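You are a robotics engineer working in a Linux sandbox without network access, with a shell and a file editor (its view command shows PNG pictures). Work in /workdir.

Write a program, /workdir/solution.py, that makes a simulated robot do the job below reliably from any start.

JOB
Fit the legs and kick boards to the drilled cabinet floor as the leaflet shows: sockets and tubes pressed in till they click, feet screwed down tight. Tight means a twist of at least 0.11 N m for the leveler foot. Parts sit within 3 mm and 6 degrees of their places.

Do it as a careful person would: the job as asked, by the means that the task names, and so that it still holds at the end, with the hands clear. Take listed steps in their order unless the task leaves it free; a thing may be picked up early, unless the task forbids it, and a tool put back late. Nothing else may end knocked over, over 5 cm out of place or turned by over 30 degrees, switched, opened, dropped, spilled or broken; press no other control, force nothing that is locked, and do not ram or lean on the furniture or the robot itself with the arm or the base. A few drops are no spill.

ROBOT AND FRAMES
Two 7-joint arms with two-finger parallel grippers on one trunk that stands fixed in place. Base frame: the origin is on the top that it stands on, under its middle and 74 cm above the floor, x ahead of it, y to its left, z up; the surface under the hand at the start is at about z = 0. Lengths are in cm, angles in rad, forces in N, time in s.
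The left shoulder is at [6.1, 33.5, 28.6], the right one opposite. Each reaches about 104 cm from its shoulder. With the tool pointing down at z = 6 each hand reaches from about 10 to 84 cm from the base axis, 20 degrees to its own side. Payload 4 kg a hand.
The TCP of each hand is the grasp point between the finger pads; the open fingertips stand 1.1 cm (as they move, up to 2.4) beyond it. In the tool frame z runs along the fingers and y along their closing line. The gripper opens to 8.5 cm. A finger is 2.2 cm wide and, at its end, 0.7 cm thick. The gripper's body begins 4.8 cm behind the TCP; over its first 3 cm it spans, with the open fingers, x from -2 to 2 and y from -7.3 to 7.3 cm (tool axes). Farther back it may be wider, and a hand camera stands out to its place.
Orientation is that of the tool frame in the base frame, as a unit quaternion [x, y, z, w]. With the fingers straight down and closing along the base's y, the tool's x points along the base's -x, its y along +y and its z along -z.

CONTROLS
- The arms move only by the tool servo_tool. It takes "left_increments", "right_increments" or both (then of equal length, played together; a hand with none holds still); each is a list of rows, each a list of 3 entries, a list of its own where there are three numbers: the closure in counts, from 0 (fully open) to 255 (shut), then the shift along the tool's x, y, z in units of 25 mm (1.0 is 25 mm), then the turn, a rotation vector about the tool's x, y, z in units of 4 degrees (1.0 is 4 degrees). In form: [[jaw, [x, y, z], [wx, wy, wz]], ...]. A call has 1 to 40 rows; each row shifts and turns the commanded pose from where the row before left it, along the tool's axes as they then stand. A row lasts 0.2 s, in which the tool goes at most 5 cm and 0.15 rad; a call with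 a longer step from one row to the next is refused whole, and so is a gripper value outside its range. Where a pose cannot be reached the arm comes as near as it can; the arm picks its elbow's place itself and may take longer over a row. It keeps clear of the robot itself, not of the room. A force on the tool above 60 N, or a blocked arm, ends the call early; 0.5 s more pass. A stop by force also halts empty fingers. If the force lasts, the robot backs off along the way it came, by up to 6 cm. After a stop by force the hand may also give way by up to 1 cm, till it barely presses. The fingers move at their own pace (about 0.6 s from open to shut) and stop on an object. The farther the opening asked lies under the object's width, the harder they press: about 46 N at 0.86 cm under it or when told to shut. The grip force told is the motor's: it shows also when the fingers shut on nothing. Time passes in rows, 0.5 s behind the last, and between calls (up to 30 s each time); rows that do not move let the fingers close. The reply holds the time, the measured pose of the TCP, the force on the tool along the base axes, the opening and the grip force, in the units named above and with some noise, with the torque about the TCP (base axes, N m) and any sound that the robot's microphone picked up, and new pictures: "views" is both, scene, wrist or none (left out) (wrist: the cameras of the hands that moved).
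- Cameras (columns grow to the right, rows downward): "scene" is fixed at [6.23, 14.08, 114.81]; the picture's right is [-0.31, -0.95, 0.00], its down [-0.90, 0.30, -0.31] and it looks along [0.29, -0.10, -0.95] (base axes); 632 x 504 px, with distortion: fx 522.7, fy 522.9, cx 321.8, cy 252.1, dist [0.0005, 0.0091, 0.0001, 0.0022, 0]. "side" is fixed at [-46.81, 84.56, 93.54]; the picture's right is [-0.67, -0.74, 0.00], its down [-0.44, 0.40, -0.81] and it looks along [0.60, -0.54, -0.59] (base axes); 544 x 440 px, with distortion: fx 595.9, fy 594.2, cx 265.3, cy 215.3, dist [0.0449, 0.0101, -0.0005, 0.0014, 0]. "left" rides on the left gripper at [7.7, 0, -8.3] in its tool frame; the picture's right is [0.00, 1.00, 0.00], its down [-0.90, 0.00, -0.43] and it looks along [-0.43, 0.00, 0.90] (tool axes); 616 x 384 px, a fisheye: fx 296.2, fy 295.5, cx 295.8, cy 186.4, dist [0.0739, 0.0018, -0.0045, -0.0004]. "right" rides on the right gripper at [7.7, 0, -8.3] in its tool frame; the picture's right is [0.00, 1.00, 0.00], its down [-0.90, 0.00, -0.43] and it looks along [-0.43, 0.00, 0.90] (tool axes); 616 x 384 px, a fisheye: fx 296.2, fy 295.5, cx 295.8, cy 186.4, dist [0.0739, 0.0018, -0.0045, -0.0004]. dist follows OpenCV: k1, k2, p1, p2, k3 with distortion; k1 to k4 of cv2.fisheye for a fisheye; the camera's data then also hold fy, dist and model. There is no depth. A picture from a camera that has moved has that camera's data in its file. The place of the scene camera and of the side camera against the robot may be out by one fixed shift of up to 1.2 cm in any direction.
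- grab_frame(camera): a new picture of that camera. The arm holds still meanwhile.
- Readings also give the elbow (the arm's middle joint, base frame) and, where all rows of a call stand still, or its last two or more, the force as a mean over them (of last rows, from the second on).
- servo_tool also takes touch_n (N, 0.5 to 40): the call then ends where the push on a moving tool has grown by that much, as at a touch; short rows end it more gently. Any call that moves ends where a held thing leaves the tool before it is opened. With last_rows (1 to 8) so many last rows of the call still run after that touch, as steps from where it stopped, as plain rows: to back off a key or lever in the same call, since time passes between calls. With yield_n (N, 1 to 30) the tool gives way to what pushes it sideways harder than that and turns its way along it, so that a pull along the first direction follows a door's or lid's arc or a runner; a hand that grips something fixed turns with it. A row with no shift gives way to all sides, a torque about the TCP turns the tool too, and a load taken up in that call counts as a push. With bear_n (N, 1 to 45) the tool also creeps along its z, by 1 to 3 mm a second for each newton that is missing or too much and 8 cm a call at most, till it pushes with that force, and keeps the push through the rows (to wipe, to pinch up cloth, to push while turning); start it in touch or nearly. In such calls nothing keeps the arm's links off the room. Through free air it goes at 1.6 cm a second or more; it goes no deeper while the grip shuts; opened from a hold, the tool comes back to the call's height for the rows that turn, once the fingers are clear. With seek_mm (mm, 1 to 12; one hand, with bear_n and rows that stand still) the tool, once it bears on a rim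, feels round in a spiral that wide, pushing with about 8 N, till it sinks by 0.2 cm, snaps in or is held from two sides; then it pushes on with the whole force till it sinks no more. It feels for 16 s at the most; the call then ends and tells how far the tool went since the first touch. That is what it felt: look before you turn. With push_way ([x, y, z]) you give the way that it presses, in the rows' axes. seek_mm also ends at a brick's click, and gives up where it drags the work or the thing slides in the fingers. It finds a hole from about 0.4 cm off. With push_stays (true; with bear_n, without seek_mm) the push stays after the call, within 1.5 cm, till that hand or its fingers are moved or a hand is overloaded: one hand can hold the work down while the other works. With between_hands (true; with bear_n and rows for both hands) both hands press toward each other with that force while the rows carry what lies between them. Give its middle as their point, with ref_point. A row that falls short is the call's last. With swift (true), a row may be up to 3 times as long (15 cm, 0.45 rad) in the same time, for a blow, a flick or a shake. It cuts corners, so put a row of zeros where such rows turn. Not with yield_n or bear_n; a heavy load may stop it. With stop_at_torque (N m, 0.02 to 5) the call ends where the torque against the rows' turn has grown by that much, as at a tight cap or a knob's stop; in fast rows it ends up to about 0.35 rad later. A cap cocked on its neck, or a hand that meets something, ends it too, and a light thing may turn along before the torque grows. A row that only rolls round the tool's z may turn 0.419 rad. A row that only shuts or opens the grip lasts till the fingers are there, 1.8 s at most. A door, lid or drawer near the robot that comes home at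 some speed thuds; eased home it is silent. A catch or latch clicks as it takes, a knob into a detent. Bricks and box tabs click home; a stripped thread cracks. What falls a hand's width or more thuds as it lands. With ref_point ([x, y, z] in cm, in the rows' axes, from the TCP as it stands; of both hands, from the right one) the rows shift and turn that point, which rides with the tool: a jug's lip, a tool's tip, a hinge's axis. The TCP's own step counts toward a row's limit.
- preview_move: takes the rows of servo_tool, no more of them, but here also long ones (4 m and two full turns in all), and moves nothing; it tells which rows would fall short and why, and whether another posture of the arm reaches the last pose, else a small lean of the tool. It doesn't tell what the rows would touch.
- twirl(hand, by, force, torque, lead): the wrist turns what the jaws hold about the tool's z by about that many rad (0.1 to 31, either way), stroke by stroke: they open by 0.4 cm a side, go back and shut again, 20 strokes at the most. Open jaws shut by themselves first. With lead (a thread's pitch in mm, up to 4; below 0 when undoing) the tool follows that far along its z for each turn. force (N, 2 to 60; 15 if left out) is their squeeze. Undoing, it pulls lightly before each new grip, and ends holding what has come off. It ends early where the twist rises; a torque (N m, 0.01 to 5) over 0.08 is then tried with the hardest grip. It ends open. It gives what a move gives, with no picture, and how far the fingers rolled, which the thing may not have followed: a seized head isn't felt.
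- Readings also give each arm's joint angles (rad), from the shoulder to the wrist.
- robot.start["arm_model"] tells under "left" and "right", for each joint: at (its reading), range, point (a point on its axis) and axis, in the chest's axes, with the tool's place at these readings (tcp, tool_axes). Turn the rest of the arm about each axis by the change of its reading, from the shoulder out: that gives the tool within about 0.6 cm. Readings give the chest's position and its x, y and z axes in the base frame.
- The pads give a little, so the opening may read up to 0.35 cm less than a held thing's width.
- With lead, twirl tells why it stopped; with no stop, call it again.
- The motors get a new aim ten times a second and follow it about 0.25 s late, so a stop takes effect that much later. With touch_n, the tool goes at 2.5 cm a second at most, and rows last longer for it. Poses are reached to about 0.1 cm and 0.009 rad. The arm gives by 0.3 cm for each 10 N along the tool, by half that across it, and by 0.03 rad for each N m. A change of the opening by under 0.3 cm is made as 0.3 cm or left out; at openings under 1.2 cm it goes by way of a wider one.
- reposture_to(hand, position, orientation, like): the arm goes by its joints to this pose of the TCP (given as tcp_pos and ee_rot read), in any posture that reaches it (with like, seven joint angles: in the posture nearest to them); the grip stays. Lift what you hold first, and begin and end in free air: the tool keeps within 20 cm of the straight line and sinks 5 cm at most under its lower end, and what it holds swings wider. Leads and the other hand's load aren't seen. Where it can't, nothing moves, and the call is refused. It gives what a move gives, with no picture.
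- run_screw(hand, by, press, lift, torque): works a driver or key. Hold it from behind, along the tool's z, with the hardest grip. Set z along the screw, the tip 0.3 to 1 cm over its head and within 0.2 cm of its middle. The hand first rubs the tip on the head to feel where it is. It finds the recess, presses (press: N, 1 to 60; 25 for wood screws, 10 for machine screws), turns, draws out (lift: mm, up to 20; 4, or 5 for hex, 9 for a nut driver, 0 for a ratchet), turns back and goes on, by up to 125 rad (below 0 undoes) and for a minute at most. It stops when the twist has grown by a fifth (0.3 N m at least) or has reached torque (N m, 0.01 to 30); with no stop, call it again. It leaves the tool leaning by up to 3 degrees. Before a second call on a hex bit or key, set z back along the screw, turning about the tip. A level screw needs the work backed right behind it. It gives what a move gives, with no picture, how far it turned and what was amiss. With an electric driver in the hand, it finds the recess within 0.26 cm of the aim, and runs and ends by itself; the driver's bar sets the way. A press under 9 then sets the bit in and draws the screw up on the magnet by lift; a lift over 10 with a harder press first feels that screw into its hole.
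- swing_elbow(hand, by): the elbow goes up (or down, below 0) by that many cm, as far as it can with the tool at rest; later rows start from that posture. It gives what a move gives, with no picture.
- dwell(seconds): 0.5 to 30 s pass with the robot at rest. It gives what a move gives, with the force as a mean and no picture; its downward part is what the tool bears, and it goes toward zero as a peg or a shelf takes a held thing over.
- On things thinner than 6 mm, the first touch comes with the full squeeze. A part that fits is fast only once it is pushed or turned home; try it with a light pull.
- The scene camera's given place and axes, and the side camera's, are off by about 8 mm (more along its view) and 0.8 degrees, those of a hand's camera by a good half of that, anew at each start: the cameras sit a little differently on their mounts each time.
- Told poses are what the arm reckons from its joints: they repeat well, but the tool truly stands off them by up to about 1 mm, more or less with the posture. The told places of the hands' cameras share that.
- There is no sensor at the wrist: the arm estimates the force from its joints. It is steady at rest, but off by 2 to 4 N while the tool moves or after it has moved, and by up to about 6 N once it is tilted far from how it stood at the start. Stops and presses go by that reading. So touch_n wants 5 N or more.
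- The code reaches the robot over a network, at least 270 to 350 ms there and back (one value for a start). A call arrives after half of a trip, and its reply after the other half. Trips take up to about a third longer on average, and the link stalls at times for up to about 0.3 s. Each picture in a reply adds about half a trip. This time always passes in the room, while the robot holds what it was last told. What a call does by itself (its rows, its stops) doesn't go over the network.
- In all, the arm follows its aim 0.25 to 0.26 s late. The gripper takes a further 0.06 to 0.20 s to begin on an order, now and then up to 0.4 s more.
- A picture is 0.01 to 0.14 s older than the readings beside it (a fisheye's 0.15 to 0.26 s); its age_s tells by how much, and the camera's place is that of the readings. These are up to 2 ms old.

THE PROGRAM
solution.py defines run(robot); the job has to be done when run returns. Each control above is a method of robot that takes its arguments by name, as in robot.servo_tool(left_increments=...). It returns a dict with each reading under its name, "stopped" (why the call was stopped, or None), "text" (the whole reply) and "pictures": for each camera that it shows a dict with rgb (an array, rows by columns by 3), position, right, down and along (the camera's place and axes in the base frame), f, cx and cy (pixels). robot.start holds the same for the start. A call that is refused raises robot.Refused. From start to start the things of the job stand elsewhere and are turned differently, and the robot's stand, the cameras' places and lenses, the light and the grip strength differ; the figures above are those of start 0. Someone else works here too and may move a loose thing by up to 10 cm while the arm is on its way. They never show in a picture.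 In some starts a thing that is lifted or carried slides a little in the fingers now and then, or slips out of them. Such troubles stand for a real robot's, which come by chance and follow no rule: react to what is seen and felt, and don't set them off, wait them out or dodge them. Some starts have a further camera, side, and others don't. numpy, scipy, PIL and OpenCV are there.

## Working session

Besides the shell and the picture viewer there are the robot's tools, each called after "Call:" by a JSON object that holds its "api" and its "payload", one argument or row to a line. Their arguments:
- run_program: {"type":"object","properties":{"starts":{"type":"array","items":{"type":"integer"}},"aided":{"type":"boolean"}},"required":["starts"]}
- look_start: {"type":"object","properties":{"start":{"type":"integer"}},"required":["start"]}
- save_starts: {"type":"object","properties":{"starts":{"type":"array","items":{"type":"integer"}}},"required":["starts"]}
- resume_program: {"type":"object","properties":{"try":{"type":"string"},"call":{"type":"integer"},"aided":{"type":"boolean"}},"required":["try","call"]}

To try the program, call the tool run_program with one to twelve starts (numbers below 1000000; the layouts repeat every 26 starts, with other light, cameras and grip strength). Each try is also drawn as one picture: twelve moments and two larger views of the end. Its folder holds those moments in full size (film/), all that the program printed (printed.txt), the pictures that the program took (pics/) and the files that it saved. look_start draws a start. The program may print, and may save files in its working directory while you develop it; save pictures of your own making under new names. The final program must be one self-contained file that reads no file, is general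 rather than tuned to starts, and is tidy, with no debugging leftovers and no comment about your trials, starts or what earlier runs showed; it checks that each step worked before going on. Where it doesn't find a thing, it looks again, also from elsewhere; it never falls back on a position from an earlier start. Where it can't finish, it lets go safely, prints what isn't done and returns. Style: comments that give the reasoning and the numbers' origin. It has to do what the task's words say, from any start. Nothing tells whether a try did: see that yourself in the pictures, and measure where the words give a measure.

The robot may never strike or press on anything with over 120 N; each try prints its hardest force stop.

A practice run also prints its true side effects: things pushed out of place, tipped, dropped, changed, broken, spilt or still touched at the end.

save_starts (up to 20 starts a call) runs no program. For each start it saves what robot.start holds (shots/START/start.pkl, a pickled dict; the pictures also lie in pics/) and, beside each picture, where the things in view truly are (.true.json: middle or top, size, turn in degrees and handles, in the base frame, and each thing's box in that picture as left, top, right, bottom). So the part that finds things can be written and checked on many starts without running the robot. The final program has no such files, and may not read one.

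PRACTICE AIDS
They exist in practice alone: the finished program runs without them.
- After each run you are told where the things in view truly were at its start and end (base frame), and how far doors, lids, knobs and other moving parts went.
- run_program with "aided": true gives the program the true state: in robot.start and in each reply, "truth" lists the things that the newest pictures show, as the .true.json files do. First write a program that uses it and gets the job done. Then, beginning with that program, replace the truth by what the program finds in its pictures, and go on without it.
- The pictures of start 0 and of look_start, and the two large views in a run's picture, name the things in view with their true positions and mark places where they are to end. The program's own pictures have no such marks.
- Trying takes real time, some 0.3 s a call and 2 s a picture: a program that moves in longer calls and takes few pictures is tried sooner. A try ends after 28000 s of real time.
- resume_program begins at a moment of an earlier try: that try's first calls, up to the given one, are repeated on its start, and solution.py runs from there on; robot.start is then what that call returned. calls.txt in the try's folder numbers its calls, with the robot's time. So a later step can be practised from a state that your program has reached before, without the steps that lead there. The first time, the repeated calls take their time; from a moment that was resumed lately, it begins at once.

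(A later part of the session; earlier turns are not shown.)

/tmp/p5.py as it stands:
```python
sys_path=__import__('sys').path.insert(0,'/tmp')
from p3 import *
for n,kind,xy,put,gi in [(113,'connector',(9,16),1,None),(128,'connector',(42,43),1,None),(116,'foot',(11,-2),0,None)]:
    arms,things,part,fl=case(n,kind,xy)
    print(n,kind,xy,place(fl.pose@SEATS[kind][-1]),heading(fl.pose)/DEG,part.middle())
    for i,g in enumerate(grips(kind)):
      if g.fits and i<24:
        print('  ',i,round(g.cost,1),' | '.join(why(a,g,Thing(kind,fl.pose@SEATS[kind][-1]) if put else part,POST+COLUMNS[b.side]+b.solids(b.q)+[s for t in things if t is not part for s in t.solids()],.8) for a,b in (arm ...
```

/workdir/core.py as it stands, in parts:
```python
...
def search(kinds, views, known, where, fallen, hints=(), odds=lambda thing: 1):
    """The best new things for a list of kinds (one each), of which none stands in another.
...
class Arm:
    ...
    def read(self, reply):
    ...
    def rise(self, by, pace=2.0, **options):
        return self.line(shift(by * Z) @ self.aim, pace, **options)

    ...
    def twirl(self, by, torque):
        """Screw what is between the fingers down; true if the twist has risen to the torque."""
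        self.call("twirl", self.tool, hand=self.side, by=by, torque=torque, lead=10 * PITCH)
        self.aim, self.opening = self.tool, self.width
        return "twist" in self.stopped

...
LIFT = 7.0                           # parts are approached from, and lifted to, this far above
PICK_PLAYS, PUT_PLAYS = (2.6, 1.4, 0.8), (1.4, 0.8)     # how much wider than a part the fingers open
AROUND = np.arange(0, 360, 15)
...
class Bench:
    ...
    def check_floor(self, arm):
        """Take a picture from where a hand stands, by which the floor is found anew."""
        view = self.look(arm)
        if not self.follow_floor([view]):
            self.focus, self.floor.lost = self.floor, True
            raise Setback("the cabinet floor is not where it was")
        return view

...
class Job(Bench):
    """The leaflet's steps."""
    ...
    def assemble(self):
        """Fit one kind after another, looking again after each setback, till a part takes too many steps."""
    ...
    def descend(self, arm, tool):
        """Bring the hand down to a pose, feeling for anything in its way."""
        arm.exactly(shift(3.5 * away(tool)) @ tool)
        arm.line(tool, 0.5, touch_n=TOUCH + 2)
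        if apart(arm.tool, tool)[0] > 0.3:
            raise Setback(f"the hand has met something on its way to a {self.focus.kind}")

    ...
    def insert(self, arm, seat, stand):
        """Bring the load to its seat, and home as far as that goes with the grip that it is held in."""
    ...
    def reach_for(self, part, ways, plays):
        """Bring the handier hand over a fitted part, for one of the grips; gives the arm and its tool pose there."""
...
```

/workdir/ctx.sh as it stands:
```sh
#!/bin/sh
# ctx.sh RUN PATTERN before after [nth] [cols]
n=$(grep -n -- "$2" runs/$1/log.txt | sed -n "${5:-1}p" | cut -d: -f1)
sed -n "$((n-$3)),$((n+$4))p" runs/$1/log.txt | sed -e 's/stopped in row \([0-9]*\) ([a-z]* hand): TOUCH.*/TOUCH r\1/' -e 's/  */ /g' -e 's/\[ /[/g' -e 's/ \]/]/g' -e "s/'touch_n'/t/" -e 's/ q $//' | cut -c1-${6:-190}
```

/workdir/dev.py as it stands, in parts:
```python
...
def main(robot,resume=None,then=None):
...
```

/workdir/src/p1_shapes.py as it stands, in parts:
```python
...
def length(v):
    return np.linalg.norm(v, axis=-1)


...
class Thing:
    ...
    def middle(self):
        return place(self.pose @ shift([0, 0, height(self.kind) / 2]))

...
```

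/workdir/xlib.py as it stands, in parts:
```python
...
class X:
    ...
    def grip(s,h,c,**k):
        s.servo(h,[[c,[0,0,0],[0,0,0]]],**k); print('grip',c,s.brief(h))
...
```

```bash
cd /workdir
grep -n "floor True\|floor False\|> screw\|> insert\|> close_up\|TWIRL" runs/028_start521/log.txt | awk -F: '$1>380' | sed -e 's/  */ /g' -e 's/\[ /[/g' -e 's/floor True floor//' -e 's/tilt.*change/ch/' -e "s/\['fingers.*stopped/ stopped/" | cut -c1-150 | tail -60
```

```text
415: > insert left 
420:  [36.3 6.86 0.9 ] ch [-0.11 -0.11 0.01] [-0.07 -0.08 0.07]
428:  [36.32 6.87 0.86] ch [0.01 0.01 -0.04] [-0.04 0.03 0.01]
445: > insert left 
449:  [36.44 6.91 0.93] ch [0.12 0.04 0.08] [0.16 0.03 -0.04]
457:  [36.43 6.9 0.91] ch [-0. -0.01 -0.02] [0.01 0.02 -0.01]
475: > insert right 
479:  [36.26 6.69 0.81] ch [-0.18 -0.21 -0.1 ] [0.07 0.07 -0.11]
488:  [36.29 6.7 0.8 ] ch [0.04 0.01 -0.02] [-0.04 -0.05 0.1 ]
492: > close_up connector
496:  [36.28 6.7 0.9 ] ch [-0.02 0.01 0.1 ] [0.08 0.04 -0.02]
508:  [36.42 6.88 1.02] ch [0.14 0.17 0.12] [-0.25 -0.02 -0.1 ]
532: > insert right 
536:  [36.34 7.03 0.97] ch [-0.08 0.15 -0.04] [0.06 -0.03 0.07]
546:  [36.32 7. 0.96] ch [-0.02 -0.04 -0.01] [-0.04 0.02 0.06]
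550: > screw foot
554:  [36.37 6.97 0.96] ch [0.05 -0.02 -0. ] [0.05 -0.12 -0.01]
558: TWIRL 15.533 0.1 ['fingers rolled: 15.533', 'strokes: 6'] [([44.4, 16.0, 11.8], 160.0, 0)]
560: TWIRL 2.356 0.1  stopped: the twist at the wrist rose to the torque asked for'] [([44.4, 16.0, 11.6], -13.0, 0)]
562: TWIRL 0.017 0.25  stopped: the twist at the wrist rose to the torque asked for'] [([44.4, 16.0, 11.5], -28.0, 0)]
566:  [36.3 6.7 0.93] ch [-0.07 -0.27 -0.03] [0.16 -0.04 -0.22]
582: > insert right 
586:  [36.33 7.02 1.01] ch [0.03 0.32 0.09] [-0.3 -0.1 0.17]
596:  [36.37 7. 0.94] ch [0.04 -0.02 -0.07] [0.02 0.11 -0.01]
600: > screw foot
604:  [36.33 7.02 0.96] ch [-0.05 0.02 0.01] [-0.05 0.1 -0.07]
608: TWIRL 16.057 0.1 ['fingers rolled: 16.057', 'strokes: 6'] [([44.3, 16.1, 11.5], -28.0, 0), ([29.3, 16.9, 11.7], 131.0, 0)]
610: TWIRL 2.513 0.1  stopped: the twist at the wrist rose to the torque asked for'] [([44.3, 16.1, 11.5], -28.0, 0), ([29.3, 16.9, 11.6], -15.0, 0)]
612: TWIRL 0.035 0.25  stopped: the twist at the wrist rose to the torque asked for'] [([44.3, 15.5, 11.5], -30.0, 0), ([29.4, 17.0, 11.6], -30.0, 0)]
616:  [36.01 6.6 0.78] ch [-0.32 -0.42 -0.18] [0.26 -0.03 -2.22]
635: > insert left 
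639:  [36.08 6.72 0.89] ch [0.08 0.12 0.11] [0.02 -0.06 -0.21]
649:  [36.03 6.68 0.87] ch [-0.05 -0.04 -0.02] [0.02 0.01 -0.16]
653: > screw foot
657:  [36.04 6.66 0.88] ch [0.01 -0.02 0.01] [-0.06 -0.07 0.05]
661: TWIRL 15.882 0.1 ['fingers rolled: 15.882', 'strokes: 6'] [([44.3, 15.4, 11.5], -30.0, 0), ([42.4, -3.5, 11.7], 58.0, 0), ([29.4, 16.9, 11.6], -3
663: TWIRL 2.513 0.1  stopped: the twist at the wrist rose to the torque asked for'] [([44.3, 15.4, 11.5], -31.0, 0), ([42.3, -3.5, 11.6], -100.0, 0),
665: TWIRL 0.035 0.25  stopped: the twist at the wrist rose to the torque asked for'] [([45.0, 15.2, 11.5], -33.0, 0), ([42.2, -3.6, 11.6], -113.0, 0)
669:  [36.2 6.79 0.91] ch [0.16 0.13 0.03] [0.08 0.08 -2.57]
685: > insert left 
688:  [36.28 6.75 0.88] ch [0.08 -0.04 -0.02] [-0.01 -0.02 -0.13]
698:  [36.23 6.78 0.87] ch [-0.04 0.03 -0.01] [0.03 0.03 -0.12]
702: > screw foot
706:  [36.25 6.79 0.88] ch [0.01 0.01 0. ] [-0.05 0.07 -0.04]
710: TWIRL 15.882 0.1 ['fingers rolled: 15.882', 'strokes: 6'] [([27.3, -1.4, 11.7], 44.0, 0), ([45.0, 15.2, 11.5], -33.0, 0), ([42.1, -3.6, 11.6], -1
712: TWIRL 2.513 0.1  stopped: the twist at the wrist rose to the torque asked for'] [([27.3, -1.4, 11.6], -112.0, 0), ([45.0, 15.2, 11.5], -33.0, 0),
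714: TWIRL 0.192 0.25  stopped: the twist at the wrist rose to the torque asked for'] [([27.2, -1.2, 11.5], -126.0, 0), ([45.3, 14.9, 11.5], -35.0, 0)
718:  [36.2 6.76 0.88] ch [-0.04 -0.04 0.01] [-0.11 -0.14 -1.44]
727:  [36.33 6.84 0.76] ch [0.12 0.08 -0.12] [-0.1 0.03 -0.01]
```

```bash
cd /workdir && head -3 runs/027_start521/calls.txt; python3 - <<'EOF'
import re
for r in ('027_start521','028_start521'):
    L=[l.split() for l in open(f'/workdir/runs/{r}/calls.txt') if re.match(r'\s*\d',l)]
    s=''.join({'servo_tool':'s','reposture_to':'r','grab_frame':'G','twirl':'T'}[[w for w in re.findall(r'servo_tool|reposture_to|grab_frame|twirl',' '.join(l))][0]] for l in L)
    print(r,len(s)); print(s[190:])
EOF
ls runs/027_start521 runs/027_start521/* | head -20
```

```text
1 1.1 s servo_tool
2 2.5 s servo_tool
3 10.8 s reposture_to
027_start521 449
ssrrrrGssssrrGsssssssGsrrrGssssrrrGsssGsssGsssGssssssGsrGsssssssrGssssrrGsssssGsrrrGssssrrGsssssGsrGssssssssrGssssssssrrGssssrrGssssssssGsrGssTTTsGsrGssssrrGsssssssGsrGssTTTsGssrGrGrGsrGssTTsGsrrrrGssssrrGssssssssGsrGssTTTsGsrGssssrrGsssssssGsrGssTTTsGrGrGrGr
028_start521 427
sssrrrGssssrrGsssssssGsrrrGssssrGrGrGrGrGrGsrGssssrrrGsssssGsrrGssssrrGsssssGsrrrGssssrrGsssssGsrGssssssssrGssssssssrrGssssrrGsssssssGsrGssTTTsGsrGssssrrGsssssssGsrGssTTTsGsrrrrGssssrrGsssssssGsrGssTTTsGsrGssssrGsssssssGsrGssTTTsGrGrGrGr
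runs/027_start521/calls.txt
runs/027_start521/film.png
runs/027_start521/printed.txt
runs/027_start521/solution.py

runs/027_start521:
calls.txt
film.png
printed.txt
solution.py
```

```bash
cd /workdir && cat > /tmp/tw.py <<'EOF'
import re,glob
import numpy as np
for f in sorted(glob.glob('/workdir/runs/02[2-9]*/log.txt')):
    L=open(f).read().split('\n'); out=[]
    for i,l in enumerate(L):
        if 'TWIRL' in l and re.search(r'TWIRL \S+ 0.25',l):
            m=next((k for k in L[i:i+8] if 'floor True' in k or 'floor False' in k),None)
            if m:
                ch=re.findall(r'\[([^\]]*)\]',m)[-1].split()[-1]
                out.append('%s%s(%s)'%(ch,'F' if 'False' in m else '',l.split()[1]))
    if out: print(f.split('/')[-2],*out)
EOF
python3 /tmp/tw.py; grep -m3 -A1 "TWIRL" runs/028_start521/log.txt | cut -c1-420
```

```text
022_start210 -2.53(0.035) -0.66(0.192) -1.1(0.035)
022_start215 -7.85(0.192) -1.24(0.017) -2.25(0.017)
022_start218 -0.26(0.017) -0.65(0.017) -0.53(0.035) -6.45(0.209)
022_start221 -0.3(0.017) -0.48(0.192) -0.14(0.017)
023_start216 -0.29(0.035) -0.83(0.035) 0.05(0.035) -0.71(0.035)
023_start224 -1.22(0.035) -1.37(0.035) -0.93(0.035) -0.4(0.017)
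023_start225 0.34(0.035) -0.07(0.035) -0.26(0.017) -0.41(0.035)
023_start227 -2.96(0.035) -2.85(0.035) -0.13(0.035) -3.11(0.035)
023_start228 -0.36(0.017) 0.08(0.035) -0.09(0.035) -0.45(0.035)
023_start230 -1.57(0.017) -0.46(0.035) -0.04(0.035) -0.65(0.017)
024_start312 -1.42(0.017) -3.24(0.035) -3.57(0.017) -0.59(0.035)
024_start314 -0.54(0.017) -2.42(0.017) -1.52(0.035) -0.41(0.017)
024_start317 -0.17(0.017) -3.03(0.017) -2.7(0.017) -0.49(0.017)
024_start323 -0.46(0.017) -0.96(0.017) -0.13(0.017) -0.94(0.035)
024_start333 -0.19(0.017) -1.71(0.035) 0.(0.035) -0.23(0.017)
024_start335 -1.06(0.017) -2.15(0.035) -1.03(0.017) 0.11(0.017)
024_start337 -0.45(0.035) -0.18(0.035) -1.46(0.035) -0.65(0.035)
026_start326 -0.12(0.035) -1.79(0.017) -0.47(0.035) -0.4(0.017)
028_start521 -0.22(0.017) -2.22(0.035) -2.57(0.035) -1.44(0.192)
    TWIRL 15.533 0.1 ['fingers rolled: 15.533', 'strokes: 6'] [([44.4, 16.0, 11.8], 160.0, 0)]
    #330 894s R twirl {'by': 23.0, 'torque': 0.1, 'lead': 4.0} at [44.4  16.04 14.34] off [-0.05  0.07  0.84] F [ 0.8 -0.9  0. ] w 7.04 q [ 1.1  0.9  0.5  1.  -0.4  1.3 -2.9]  
    TWIRL 2.356 0.1 ['fingers rolled: 2.356', 'strokes: 3', 'stopped: the twist at the wrist rose to the torque asked for'] [([44.4, 16.0, 11.6], -13.0, 0)]
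    #331 921s R twirl {'by': 7.4670000000000005, 'torque': 0.1, 'lead': 4.0} at [44.37 15.95 14.22] off [0.03 0.09 0.12] F [ 0.3 -1.1 -0.1] w 7.04 q [ 1.   0.9  0.3  1.  -0.2  1.2 -1.8] the twist at the wrist rose to the torque asked for stopped: the twist at the wrist rose to the torque asked for
    TWIRL 0.017 0.25 ['fingers rolled: 0.017', 'strokes: 2', 'stopped: the twist at the wrist rose to the torque asked for'] [([44.4, 16.0, 11.5], -28.0, 0)]
    #332 934s R twirl {'by': 5.111000000000001, 'torque': 0.25, 'lead': 4.0} at [44.39 15.96 14.23] off [-0.02 -0.01 -0.01] F [-0.1 -1.6  0.5] w 7.04 q [ 1.1  0.9  0.3  1.  -0.3  1.3 -2.1] the twist at the wrist rose to the torque asked for stopped: the twist at the wrist rose to the torque asked for
```

```bash
cd /workdir && grep -n "checkpoint.*foot" runs/028_start521/log.txt | head -3 && cat > exp2.py <<'EOF'
import sys; sys.path.insert(0,'/workdir')
import dev
from dev import *
def go(job):
    def screw(self,foot):
        arm, tool = self.reach_for(foot, [grip([0, 0, 2.7], 4.8, AROUND, 0, 0.65, 0)], PUT_PLAYS)
        self.descend(arm, tool)
        def now():
            T=self.robot.grab_frame(camera='scene')['truth']+self.robot.grab_frame(camera=arm.side)['truth']
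            f=[t for t in T if t['name']=='drilled cabinet floor'][0]; u=min([t for t in T if t['name']=='leveler foot'],key=lambda t:length(foot.middle()-t['centre']))
            return 'floor %d foot-floor %d z %.1f'%(f['yaw'],(u['yaw']-f['yaw'])%360,u['centre'][2])
        while not arm.twirl(23,0.1): pass
        print(0.1,now())
        for tq in (0.15,0.18,0.21,0.25):
            r=arm.twirl(1.0,tq); print(tq,r,arm.rolled,now())
        arm.rise(LIFT); foot.pose = self.floor.pose @ foot.seat; self.check_floor(arm)
    Job.screw=screw; job.assemble()
def run(robot): dev.main(robot,resume=('028_start521',int(N)),then=go)
EOF
n=$(grep "checkpoint.*foot" runs/028_start521/log.txt | sed -n 2p | awk '{print $3}'); echo $n; sed -i "s/int(N)/$n/" exp2.py; cp exp2.py solution.py
```

```text
517:== checkpoint 305 foot t 783.5 cpu 64
548:== checkpoint 324 foot t 820.4 cpu 67
568:== checkpoint 334 foot t 935.2 cpu 68
324
```

Call:
{"api": "resume_program", "payload": {
  "try": "028_start521",
  "call": 324,
  "aided": true
}}

```text
start 521: the program ran to its end; ended at 1631 s after 165 calls; force stops 0; side effects: none; picture: runs/031_start521/film.png
truly, at the start (base frame, cm): drilled cabinet floor middle [36.4, 7.0, 0.9], turned -93.0 degrees; long kick board middle [41.6, 49.2, 4.5], turned 39.0 degrees; short kick board middle [43.4, 29.2, 4.5], turned 4.0 degrees; corner connector middle [18.8, 20.6, 4.5], turned -137.0 degrees; leveler socket middle [12.5, -10.3, 2.1], turned -115.0 degrees; leveler socket middle [33.2, -19.5, 2.3], turned -90.0 degrees; leveler socket middle [41.8, -19.5, 2.3], turned -90.0 degrees; leveler socket middle [50.4, -19.5, 2.3], turned -90.0 degrees; leveler tube middle [12.0, 3.6, 1.4], turned 23.0 degrees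; leveler tube middle [1.9, -11.9, 1.4], turned 35.0 degrees; leveler tube middle [17.2, -40.4, 1.4], turned 23.0 degrees; leveler tube middle [29.8, -44.5, 1.4], turned 19.0 degrees; leveler foot middle [12.3, -22.0, 1.7], turned -3.0 degrees; leveler foot middle [48.5, -46.2, 1.7], turned -115.0 degrees; leveler foot middle [25.8, -24.2, 1.7], turned 178.0 degrees; leveler foot middle [42.9, -38.5, 1.8], turned 176.0 degrees
truly, at the end (base frame, cm): drilled cabinet floor middle [33.5, 5.5, 0.9], turned -110.0 degrees; long kick board middle [24.5, 7.4, 6.3], turned -109.0 degrees; short kick board middle [38.4, 15.5, 6.3], turned 161.0 degrees; corner connector middle [27.4, 21.5, 6.3], turned -110.0 degrees; leveler socket middle [23.3, -1.0, 2.7], turned -76.0 degrees; leveler socket middle [37.4, -6.0, 2.7], turned -50.0 degrees; leveler socket middle [29.7, 16.9, 2.7], turned 19.0 degrees; leveler socket middle [43.8, 11.9, 2.7], turned -50.0 degrees; leveler tube middle [23.3, -1.0, 6.9], turned 115.0 degrees; leveler tube middle [29.7, 16.9, 6.9], turned -109.0 degrees; leveler tube middle [43.8, 11.9, 6.9], turned -79.0 degrees; leveler tube middle [37.4, -6.0, 6.9], turned -64.0 degrees; leveler foot middle [12.3, -22.0, 1.7], turned -3.0 degrees; leveler foot middle [43.8, 11.9, 11.5], turned -44.0 degrees; leveler foot middle [25.8, -24.2, 1.7], turned 178.0 degrees; leveler foot middle [29.7, 16.9, 11.6], turned -36.0 degrees
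0.1 floor -93 foot-floor 78 z 11.6
0.15 True 0.035 floor -93 foot-floor 71 z 11.6
0.18 True 0.035 floor -93 foot-floor 65 z 11.5
0.21 True 0.035 floor -94 foot-floor 65 z 11.5
0.25 True 0.035 floor -94 foot-floor 66 z 11.5
0.1 floor -94 foot-floor 83 z 11.6
0.15 True 0.035 floor -94 foot-floor 78 z 11.6
0.18 True 0.035 floor -96 foot-floor 72 z 11.5
0.21 True 0.035 floor -103 foot-floor 71 z 11.5
0.25 True 0.017 floor -110 foot-floor 74 z 11.6
Setback: the cabinet floor is not where it was.
Setback: no hand gets at a foot.
Setback: no hand gets at a foot.
Setback: no hand gets at a foot.
Setback: no hand gets at a foot.
Setback: no hand gets at a foot.
Setback: no hand gets at a foot.
Setback: no hand gets at a foot.
Setback: no hand gets at a foot.
Setback: no hand gets at a foot.
Setback: no hand gets at a foot.
Setback: no hand gets at a foot.
Setback: no hand gets at a foot.
Setback: no hand gets at a foot.
Setback: no hand gets at a foot.
Traceback (most recent call last):
  File "/workdir/dev.py", line 138, in main
    (then or Job.assemble)(job)
    ~~~~~~~~~~~~~~~~~~~~~~^^^^^
  File "solution.py", line 17, in go
    Job.screw=screw; job.assemble()
                     ~~~~~~~~~~~~^^
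  File "/workdir/core.py", line 1917, in assemble
    raise Setback(f"a {kind} cannot be fitted")
core.Setback: a foot cannot be fitted

t 1630.1 calls 489 cpu 15
```

```bash
cd /workdir; ./ctx.sh 031_start521 "not where it was" 4 40 1 170
```

```text
 #384 1164s R twirl {'by': 1.0, 'torque': 0.25, 'lead': 4.0} at [29.51 17.07 14.29] off [-0.02 -0.04 -0.03] F [-1. -1.4 -1.2] w 7.01 q [1.3 0.7 0.3 1.4 -0.2 1.1 -1.8] the
 #387 1167s R servo4 at [29.44 17.07 21.28] off [0.07 -0. 0.01] F [-0.3 -1.3 -0.7] w 7.01
 #388 look 6 right
 floor False floor [36.12 7.01 0.9] tilt 0.0 sc 0.45 ERR [2.62 1.51 0.] ttilt 0 dyaw 16.0 change [-0. 0. -0.11] [0.17 -0.03 0.]
 !! SETBACK the cabinet floor is not where it was
> recover
 #389 1170s R servo4 at [29.41 17.04 28.31] off [0.04 0.04 -0.03] F [0.5 -2.6 -1.] w 7.01
 > review 
 #390 1171s L servo1 at [28.9 52.12 43.42] off [0.01 0.01 -0.] F [0.6 0.7 1.9] w 5.25
 #391 1176s R repos at [42.96 4.4 26.31] off [0.03 -0.02 -0.04] F [-0.4 -1.2 0.] w 7.01 q [0.8 0.5 0. 1.3 -0. 1.3 -0.8] 
 #392 look 7 right
 #393 1181s R repos at [36.69 11.87 26.28] off [0.04 -0.03 -0.01] F [0.2 -1.1 -1.1] w 7.01 q [0.9 0.6 -0.1 1.2 0. 1.4 0.4] 
 #394 look 8 right
 #395 1188s R repos at [28.32 1.77 26.28] off [-0.03 0.02 -0.01] F [0. -1.4 0.1] w 7.01 q [1. 0.3 -0. 1.7 0. 1.2 2.5] 
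 #396 look 9 right
 floor False floor [36.12 7.01 0.9] tilt 0.0 sc 0.45 ERR [2.62 1.51 -0.] ttilt 0 dyaw 16.0 change [0. -0. -0.] [0. 0. -0.]
 part foot [24.72 -24.2 1.83] tilt 4.6 sc 0.32 ERR [-1.08 0. 0.13] ttilt 0 moved [-1.05 0.08 0.08]
 foot [12.23 -22.06 1.78] tilt 1.9 sc 0.66 ERR [-0.07 -0.06 0.08] ttilt 0
 foot [24.72 -24.2 1.83] tilt 4.6 sc 0.32 ERR [-1.08 0. 0.13] ttilt 0
== checkpoint 396 foot t 1188.5 cpu 10
> step foot
 !! SETBACK no hand gets at a foot
> recover
 #397 1195s R servo4 at [28.3 1.74 33.3] off [0.03 0.01 -0.02] F [-1. -1.9 -1.5] w 7.01
 > review 
 #398 1203s R repos at [28.92 -52.09 43.43] off [-0.01 -0. -0.01] F [-0.4 -2.3 -1.7] w 7.01 q [-0.7 -0.1 0. 1.6 0. 1.6 -0.] 
 #399 1211s L repos at [68.27 27.37 29.49] off [0.06 0.02 0.02] F [-0.1 1.3 1.8] w 5.25 q [0.1 0.7 0.1 0.9 -0.1 1.4 -2.5] 
 #400 look 10 left
 #401 1224s L repos at [61.24 2.07 58.42] off [-0. 0.02 -0.] F [-0.4 0.3 1.] w 5.25 q [0.7 0.5 0.5 0.5 -0.3 1.6 1.3] 
 #402 1228s L repos at [65.73 12.46 29.44] off [-0.03 0.04 0.06] F [0.5 -0.4 2.5] w 5.25 q [0.4 0.7 0. 0.8 0.1 1.4 2.4] 
 #403 look 11 left
 foot [12.23 -22.06 1.78] tilt 1.9 sc 0.66 ERR [-0.07 -0.06 0.08] ttilt 0
 foot [24.72 -24.2 1.83] tilt 4.6 sc 0.32 ERR [-1.08 0. 0.13] ttilt 0
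== checkpoint 403 foot t 1228.0 cpu 11
> step foot
 !! SETBACK no hand gets at a foot
> recover
 #404 1230s L servo4 at [65.7 12.46 36.37] off [0.04 -0.02 0.07] F [-0.8 -0.7 0.9] w 5.2
 > review 
 #405 1245s L repos at [67.27 28.79 34.39] off [-0.02 -0.03 0.03] F [0.5 -0.6 0.9] w 5.25 q [0. 0.7 0.1 0.8 -0.1 1.5 -2.4] 
 #406 look 12 left
 #407 1261s L repos at [64.05 10.53 34.45] off [-0.03 -0.04 -0.03] F [0.4 0.1 0.9] w 5.25 q [0.4 0.7 -0. 0.7 0.1 1.6 2.4] 
 #408 look 13 left
 foot [12.23 -22.06 1.78] tilt 1.9 sc 0.66 ERR [-0.07 -0.06 0.08] ttilt 0
 foot [24.72 -24.2 1.83] tilt 4.6 sc 0.32 ERR [-1.08 0. 0.13] ttilt 0
```

```bash
cd /workdir; grep -n "^def \|^class " src/p3*; sed -n '/^def guesses/,/^def [a-z]*(.*/p' src/p3* | head -70; sed -n '/^def load_look/,$p' devlib.py | head -40
```

```text
19:class View:
139:def chart(view, plain, z):
146:def evidence(kind, views, known, heights):
164:def peaks(scores, poses, least, count, spacing):
174:def guesses(kind, rest, yaws, views, known, count, where=True):
196:def shapes(rest, views, known, count, where):
222:def slabs(kind, views, known, where):
264:def creases(kind):
290:def outline(thing, eye):
309:def edges(thing, view, solids, reach):
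339:def levers(found, frame):
344:def fit(thing, views, solids, spread, frame=None, reach=6, mounts=(), riders=()):
383:def support(found):
396:def best_views(thing, views, solids, count=6):
403:def shade(points, views, solids, image, unseen=0.0):
410:def colouring(thing, views, solids):
429:def footing(thing, known):
443:def landed(thing, known):
450:def settle(kind, poses, views, known, reach=6, lean=None):
462:def variants(thing):
479:def tumbles(thing):
495:def resolve(thing, views, known, fallen, reach=6):
511:def overlap(a, b):
518:def hiding(things):
523:def candidates(kind, views, known, where, count, fallen):
545:def search(kinds, views, known, where, fallen, hints=(), odds=lambda thing: 1):
def guesses(kind, rest, yaws, views, known, count, where=True):
    """The likeliest poses of a kind in one way of resting: its colour inside, none just around it."""
    thing = Thing(kind, rest)
    solids, top = thing.solids(), thing.body().corners()[:, 2].max()
    reach = int((max(length(solid.corners()[:, :2]).max() for solid in solids) + 2) / CELL)
    if kind == "leaflet":            # by its stand
        heights = [0.1]
    elif top < 5:
        heights = [max(top - 1, top / 2)]
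    else:                            # the connector's sides mirror the table
        heights = [top - 0.3] if kind == "connector" else [0.3 * top, 0.8 * top]
    maps = evidence(kind, views, known, heights)
    steps = np.arange(-reach, reach + 1) * CELL
    scores = np.zeros((len(yaws), *CELLS.shape[:2]), np.float32)
    for (score, yaw), (z, shares) in itertools.product(zip(scores, yaws), zip(heights, maps)):
        points = carry(turn(Z, -yaw), np.stack(np.meshgrid(steps, steps, z, indexing="ij"), -1).reshape(-1, 3))
        distance = np.min([solid.distance(points) for solid in solids], 0).reshape(len(steps), -1)
        inside, around = distance < 0, (distance > 0.8) & (distance < 2)
        score += where * cv2.filter2D(shares, -1, inside / inside.sum() - 0.6 * around / around.sum())
    return peaks(scores, turn(Z, yaws) @ rest, 0.2 * len(heights), count, max(3, 0.4 * reach * CELL))


def shapes(rest, views, known, count, where):
def load_look(run,i):
    """-> job (state just before the fit), view, truth"""
    import os
    d=glob.glob(f'/workdir/runs/{run}*')[0] if not os.path.isdir(f'/workdir/runs/{run}') else f'/workdir/runs/{run}'
    L=pickle.load(open(f'{d}/look{i:03d}.pkl','rb')); job=pickle.loads(L['state'])
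    patch(job)
    pic=dict(L['picture'],rgb=cv2.imread(f'{d}/look{i:03d}.png')[...,::-1])
    arm=[a for a in job.arms if a.side==L['side']][0]
    return job,View(pic,arm,job.arms),L['truth']
def nearest(job,xy,kind=None): return min([p for p in job.parts if kind in (None,p.kind)],key=lambda p:length(p.middle()[:2]-xy))

def patch(job):
    for a in job.arms: a.trail=getattr(a,'trail',[])
    if hasattr(job,'furniture'):
        F={t.kind:t for t in job.furniture}; job.racks,job.leaflet=F.get('racks'),F.get('leaflet'); del job.furniture
        job.misses=[]
        if job.racks: job.blocks=[s.moved(job.racks.pose) for s in FIXTURES]
    for p in job.things():
        for k,v in vars(Thing('tube',None)).items():
            if not hasattr(p,k): setattr(p,k,v if k!='home' else p.seat is not None)
    for p in job.parts:
        if p.seat is not None: p.seat=min(SEATS[p.kind],key=lambda s:length(place(s)-place(p.seat)))
    return job
def offline(f):
    """a Job on a saved survey: -> job, views, truth"""
    arms,views,tr=load_survey(f)
    job=Job(arms['left'].robot); job.arms=[arms['left'],arms['right']]
    for a in job.arms: a.q=a.parked.copy(); a.tool=a.aim=a.chain.forward(a.q)[0]; a.width=8.5
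    return job,views,tr
```

```bash
cd /workdir && cp -r src src_027 && grep -n "COLUMNS\|\.tried" src/* dev.py dev/*.py devlib.py | cut -c1-150; cat dev/ed.py; cat dev/p5.py | head -50
```

```text
src/p1_shapes.py:222:COLUMNS = {side: [cylinder(4.9, 0, 16, 6, y), cylinder(6.4, 16, 30, 6, y), box(-1, 6, y - 3.6, y + 3.6, 0, 9)]
src/p1_shapes.py:236:        self.tried = []              # tool poses in which a hand has gone for it
src/p3_vision.py:40:        for solid in POST + COLUMNS["left"] + COLUMNS["right"]:
src/p4_motion.py:169:                                  gaps(middles[:, 5:], radii[5:], COLUMNS[self.side]),
src/p4_motion.py:175:        return np.minimum(gaps(middles, hand[:, 3], solids + COLUMNS[self.side] + [self.shoulder()]),
src/p5_plan.py:109:    for tool in thing.tried:         # a stand that has failed, or its mirror image, would fail again
src/p6_bench.py:52:        return (POST + [BEHIND_POST] + COLUMNS[other.side] + other.solids(other.parked if parked else other.q)
src/p7_job.py:98:        solids = solids_of(self.things(part)) + self.blocks + POST + COLUMNS["left"] + COLUMNS["right"]
src/p7_job.py:191:        part.tried.append(plan.pick.tool)
src/p7_job.py:199:            part.tried.pop()
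dev/p1.py:33:                fixed=POST+COLUMNS[b.side]+b.solids(b.q)
dev/p2.py:5:    sol=[(s,t in mark) for t in things for s in t.solids()]+[(s,False) for s in POST+COLUMNS['left']+COLUMNS['right']]
dev/p2.py:21:        sol=POST+COLUMNS[b.side]+b.solids(b.q)+[s for t in things if t is not part for s in t.solids()]
dev/p3.py:27:        print('  ',i,' | '.join(why(a,grips(kind)[i],Thing(kind,fl.pose@SEATS[kind][-1]) if put else part,POST+COLUMNS[b.side]+b.solids(b
dev/p4.py:5:    sol=[s for t in things if t is not part for s in t.solids()]+POST+COLUMNS['left']+COLUMNS['right']
dev/p4.py:23:        return POST+COLUMNS[b.side]+b.solids(b.q)+[s for t in things if t is not p for s in t.solids()]
dev/p6.py:29:            sol=solids_of(job.things(p))+job.blocks+POST+COLUMNS['left']+COLUMNS['right']
dev/p6.py:32:                p.pose=t.pose; p.tried=[]; p.bore=1
def sub(f,a,b,n=1):
    f='/workdir/src/'+f if '/' not in f else f
    import glob
    f=glob.glob(f+'*')[0]
    s=open(f).read(); assert s.count(a)>=1,(f,a); open(f,'w').write(s.replace(a,b) if n==0 else s.replace(a,b,n))
def span(f,a,b,new):
    import glob
    f=glob.glob('/workdir/src/'+f+'*')[0]
    s=open(f).read(); i=s.index(a); j=s.index(b,i) if b else len(s); open(f,'w').write(s[:i]+new+s[j:])
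# planner on all saved worlds
import sys; sys.path.insert(0,'/workdir')
from devlib import *
import time, multiprocessing as mp, os
cv2.setNumThreads(1)
def world(n):
    job=patch(pickle.load(open(f'/workdir/v/job{n}.pkl','rb')))
    f=[f for f in surveys() if int(f.split('start')[1].split('/')[0])%26==n][-1]
    D=pickle.load(open(f,'rb'))
    for t in D['truth']:
        if t['name']=='corner connector': job.loose('connector')[0].pose=true_thing(t).pose
    return job
def can(job,part,ways,plays):
    return any(stand(a,w,part,job.obstacles(a,part,parked=True),plays) for w in ways for a in job.arms)
def play(job,flip=False,routes=True):
    out=''; worst=0
    for t in job.loose('tube'):
        if flip and t.tilt()>45: t.pose=t.pose@END_OVER['tube']
    for kind in ORDER:
        n=0
        while job.missing(kind):
            n+=1
            if n>12: return out+' LOOP '+kind
            t=time.process_time()
            try: plan=kind=='long board' and job.make_way() or job.choose(kind)
            except Setback as e: return out+' FAIL %s %s'%(e,[(p.middle().round(1),round(p.tilt())) for p in job.loose(kind)])
            worst=max(worst,time.process_time()-t)
            p=plan.part; a=plan.arm
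            if routes:
                job.other(a).q=job.other(a).parked.copy()
                def up(st,by):
                    q=st.q
                    for s in (.25,.5,.75,1): q=a.chain.follow(q,shift(s*by*away(st.tool))@st.tool,4)
                    return q
                a.width=plan.pick.opening or 4.2; q=up(plan.pick,LIFT)
                w=a.route(q,job.obstacles(a))
                if w is None: out+=' NOROUTE-pick '+kind
                else: a.trail=[*a.trail[-4:],a.q,*w]
                a.q=q
                if plan.put:
                    a.width=plan.grip.width; a.load=p; a.hold=inv(plan.pick.tool)@p.pose
                    q=up(plan.put,4 if plan.goal.seat is None else ENTRY[p.kind]-PROUD.get(p.kind,0)+2)
                    if a.route(q,job.obstacles(a)) is None: out+=' NOROUTE-put '+kind
                    a.load=None; a.q=up(plan.put,LIFT)
            if plan.goal.seat is None:
                out+=' %s:%s%s->%s/%d'%('STAGE' if plan.put else 'SHOVE',p.kind,p.middle()[:2].round(),plan.goal.middle()[:2].round(),round(plan.goal.tilt())); p.pose=plan.goal.pose
            else:
                if plan.cost>9: out+=' dear %s %.0f'%(kind,plan.cost)
                p.seat=plan.goal.seat; p.pose=job.floor.pose@p.seat; p.home=True
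                if kind=='connector':
```

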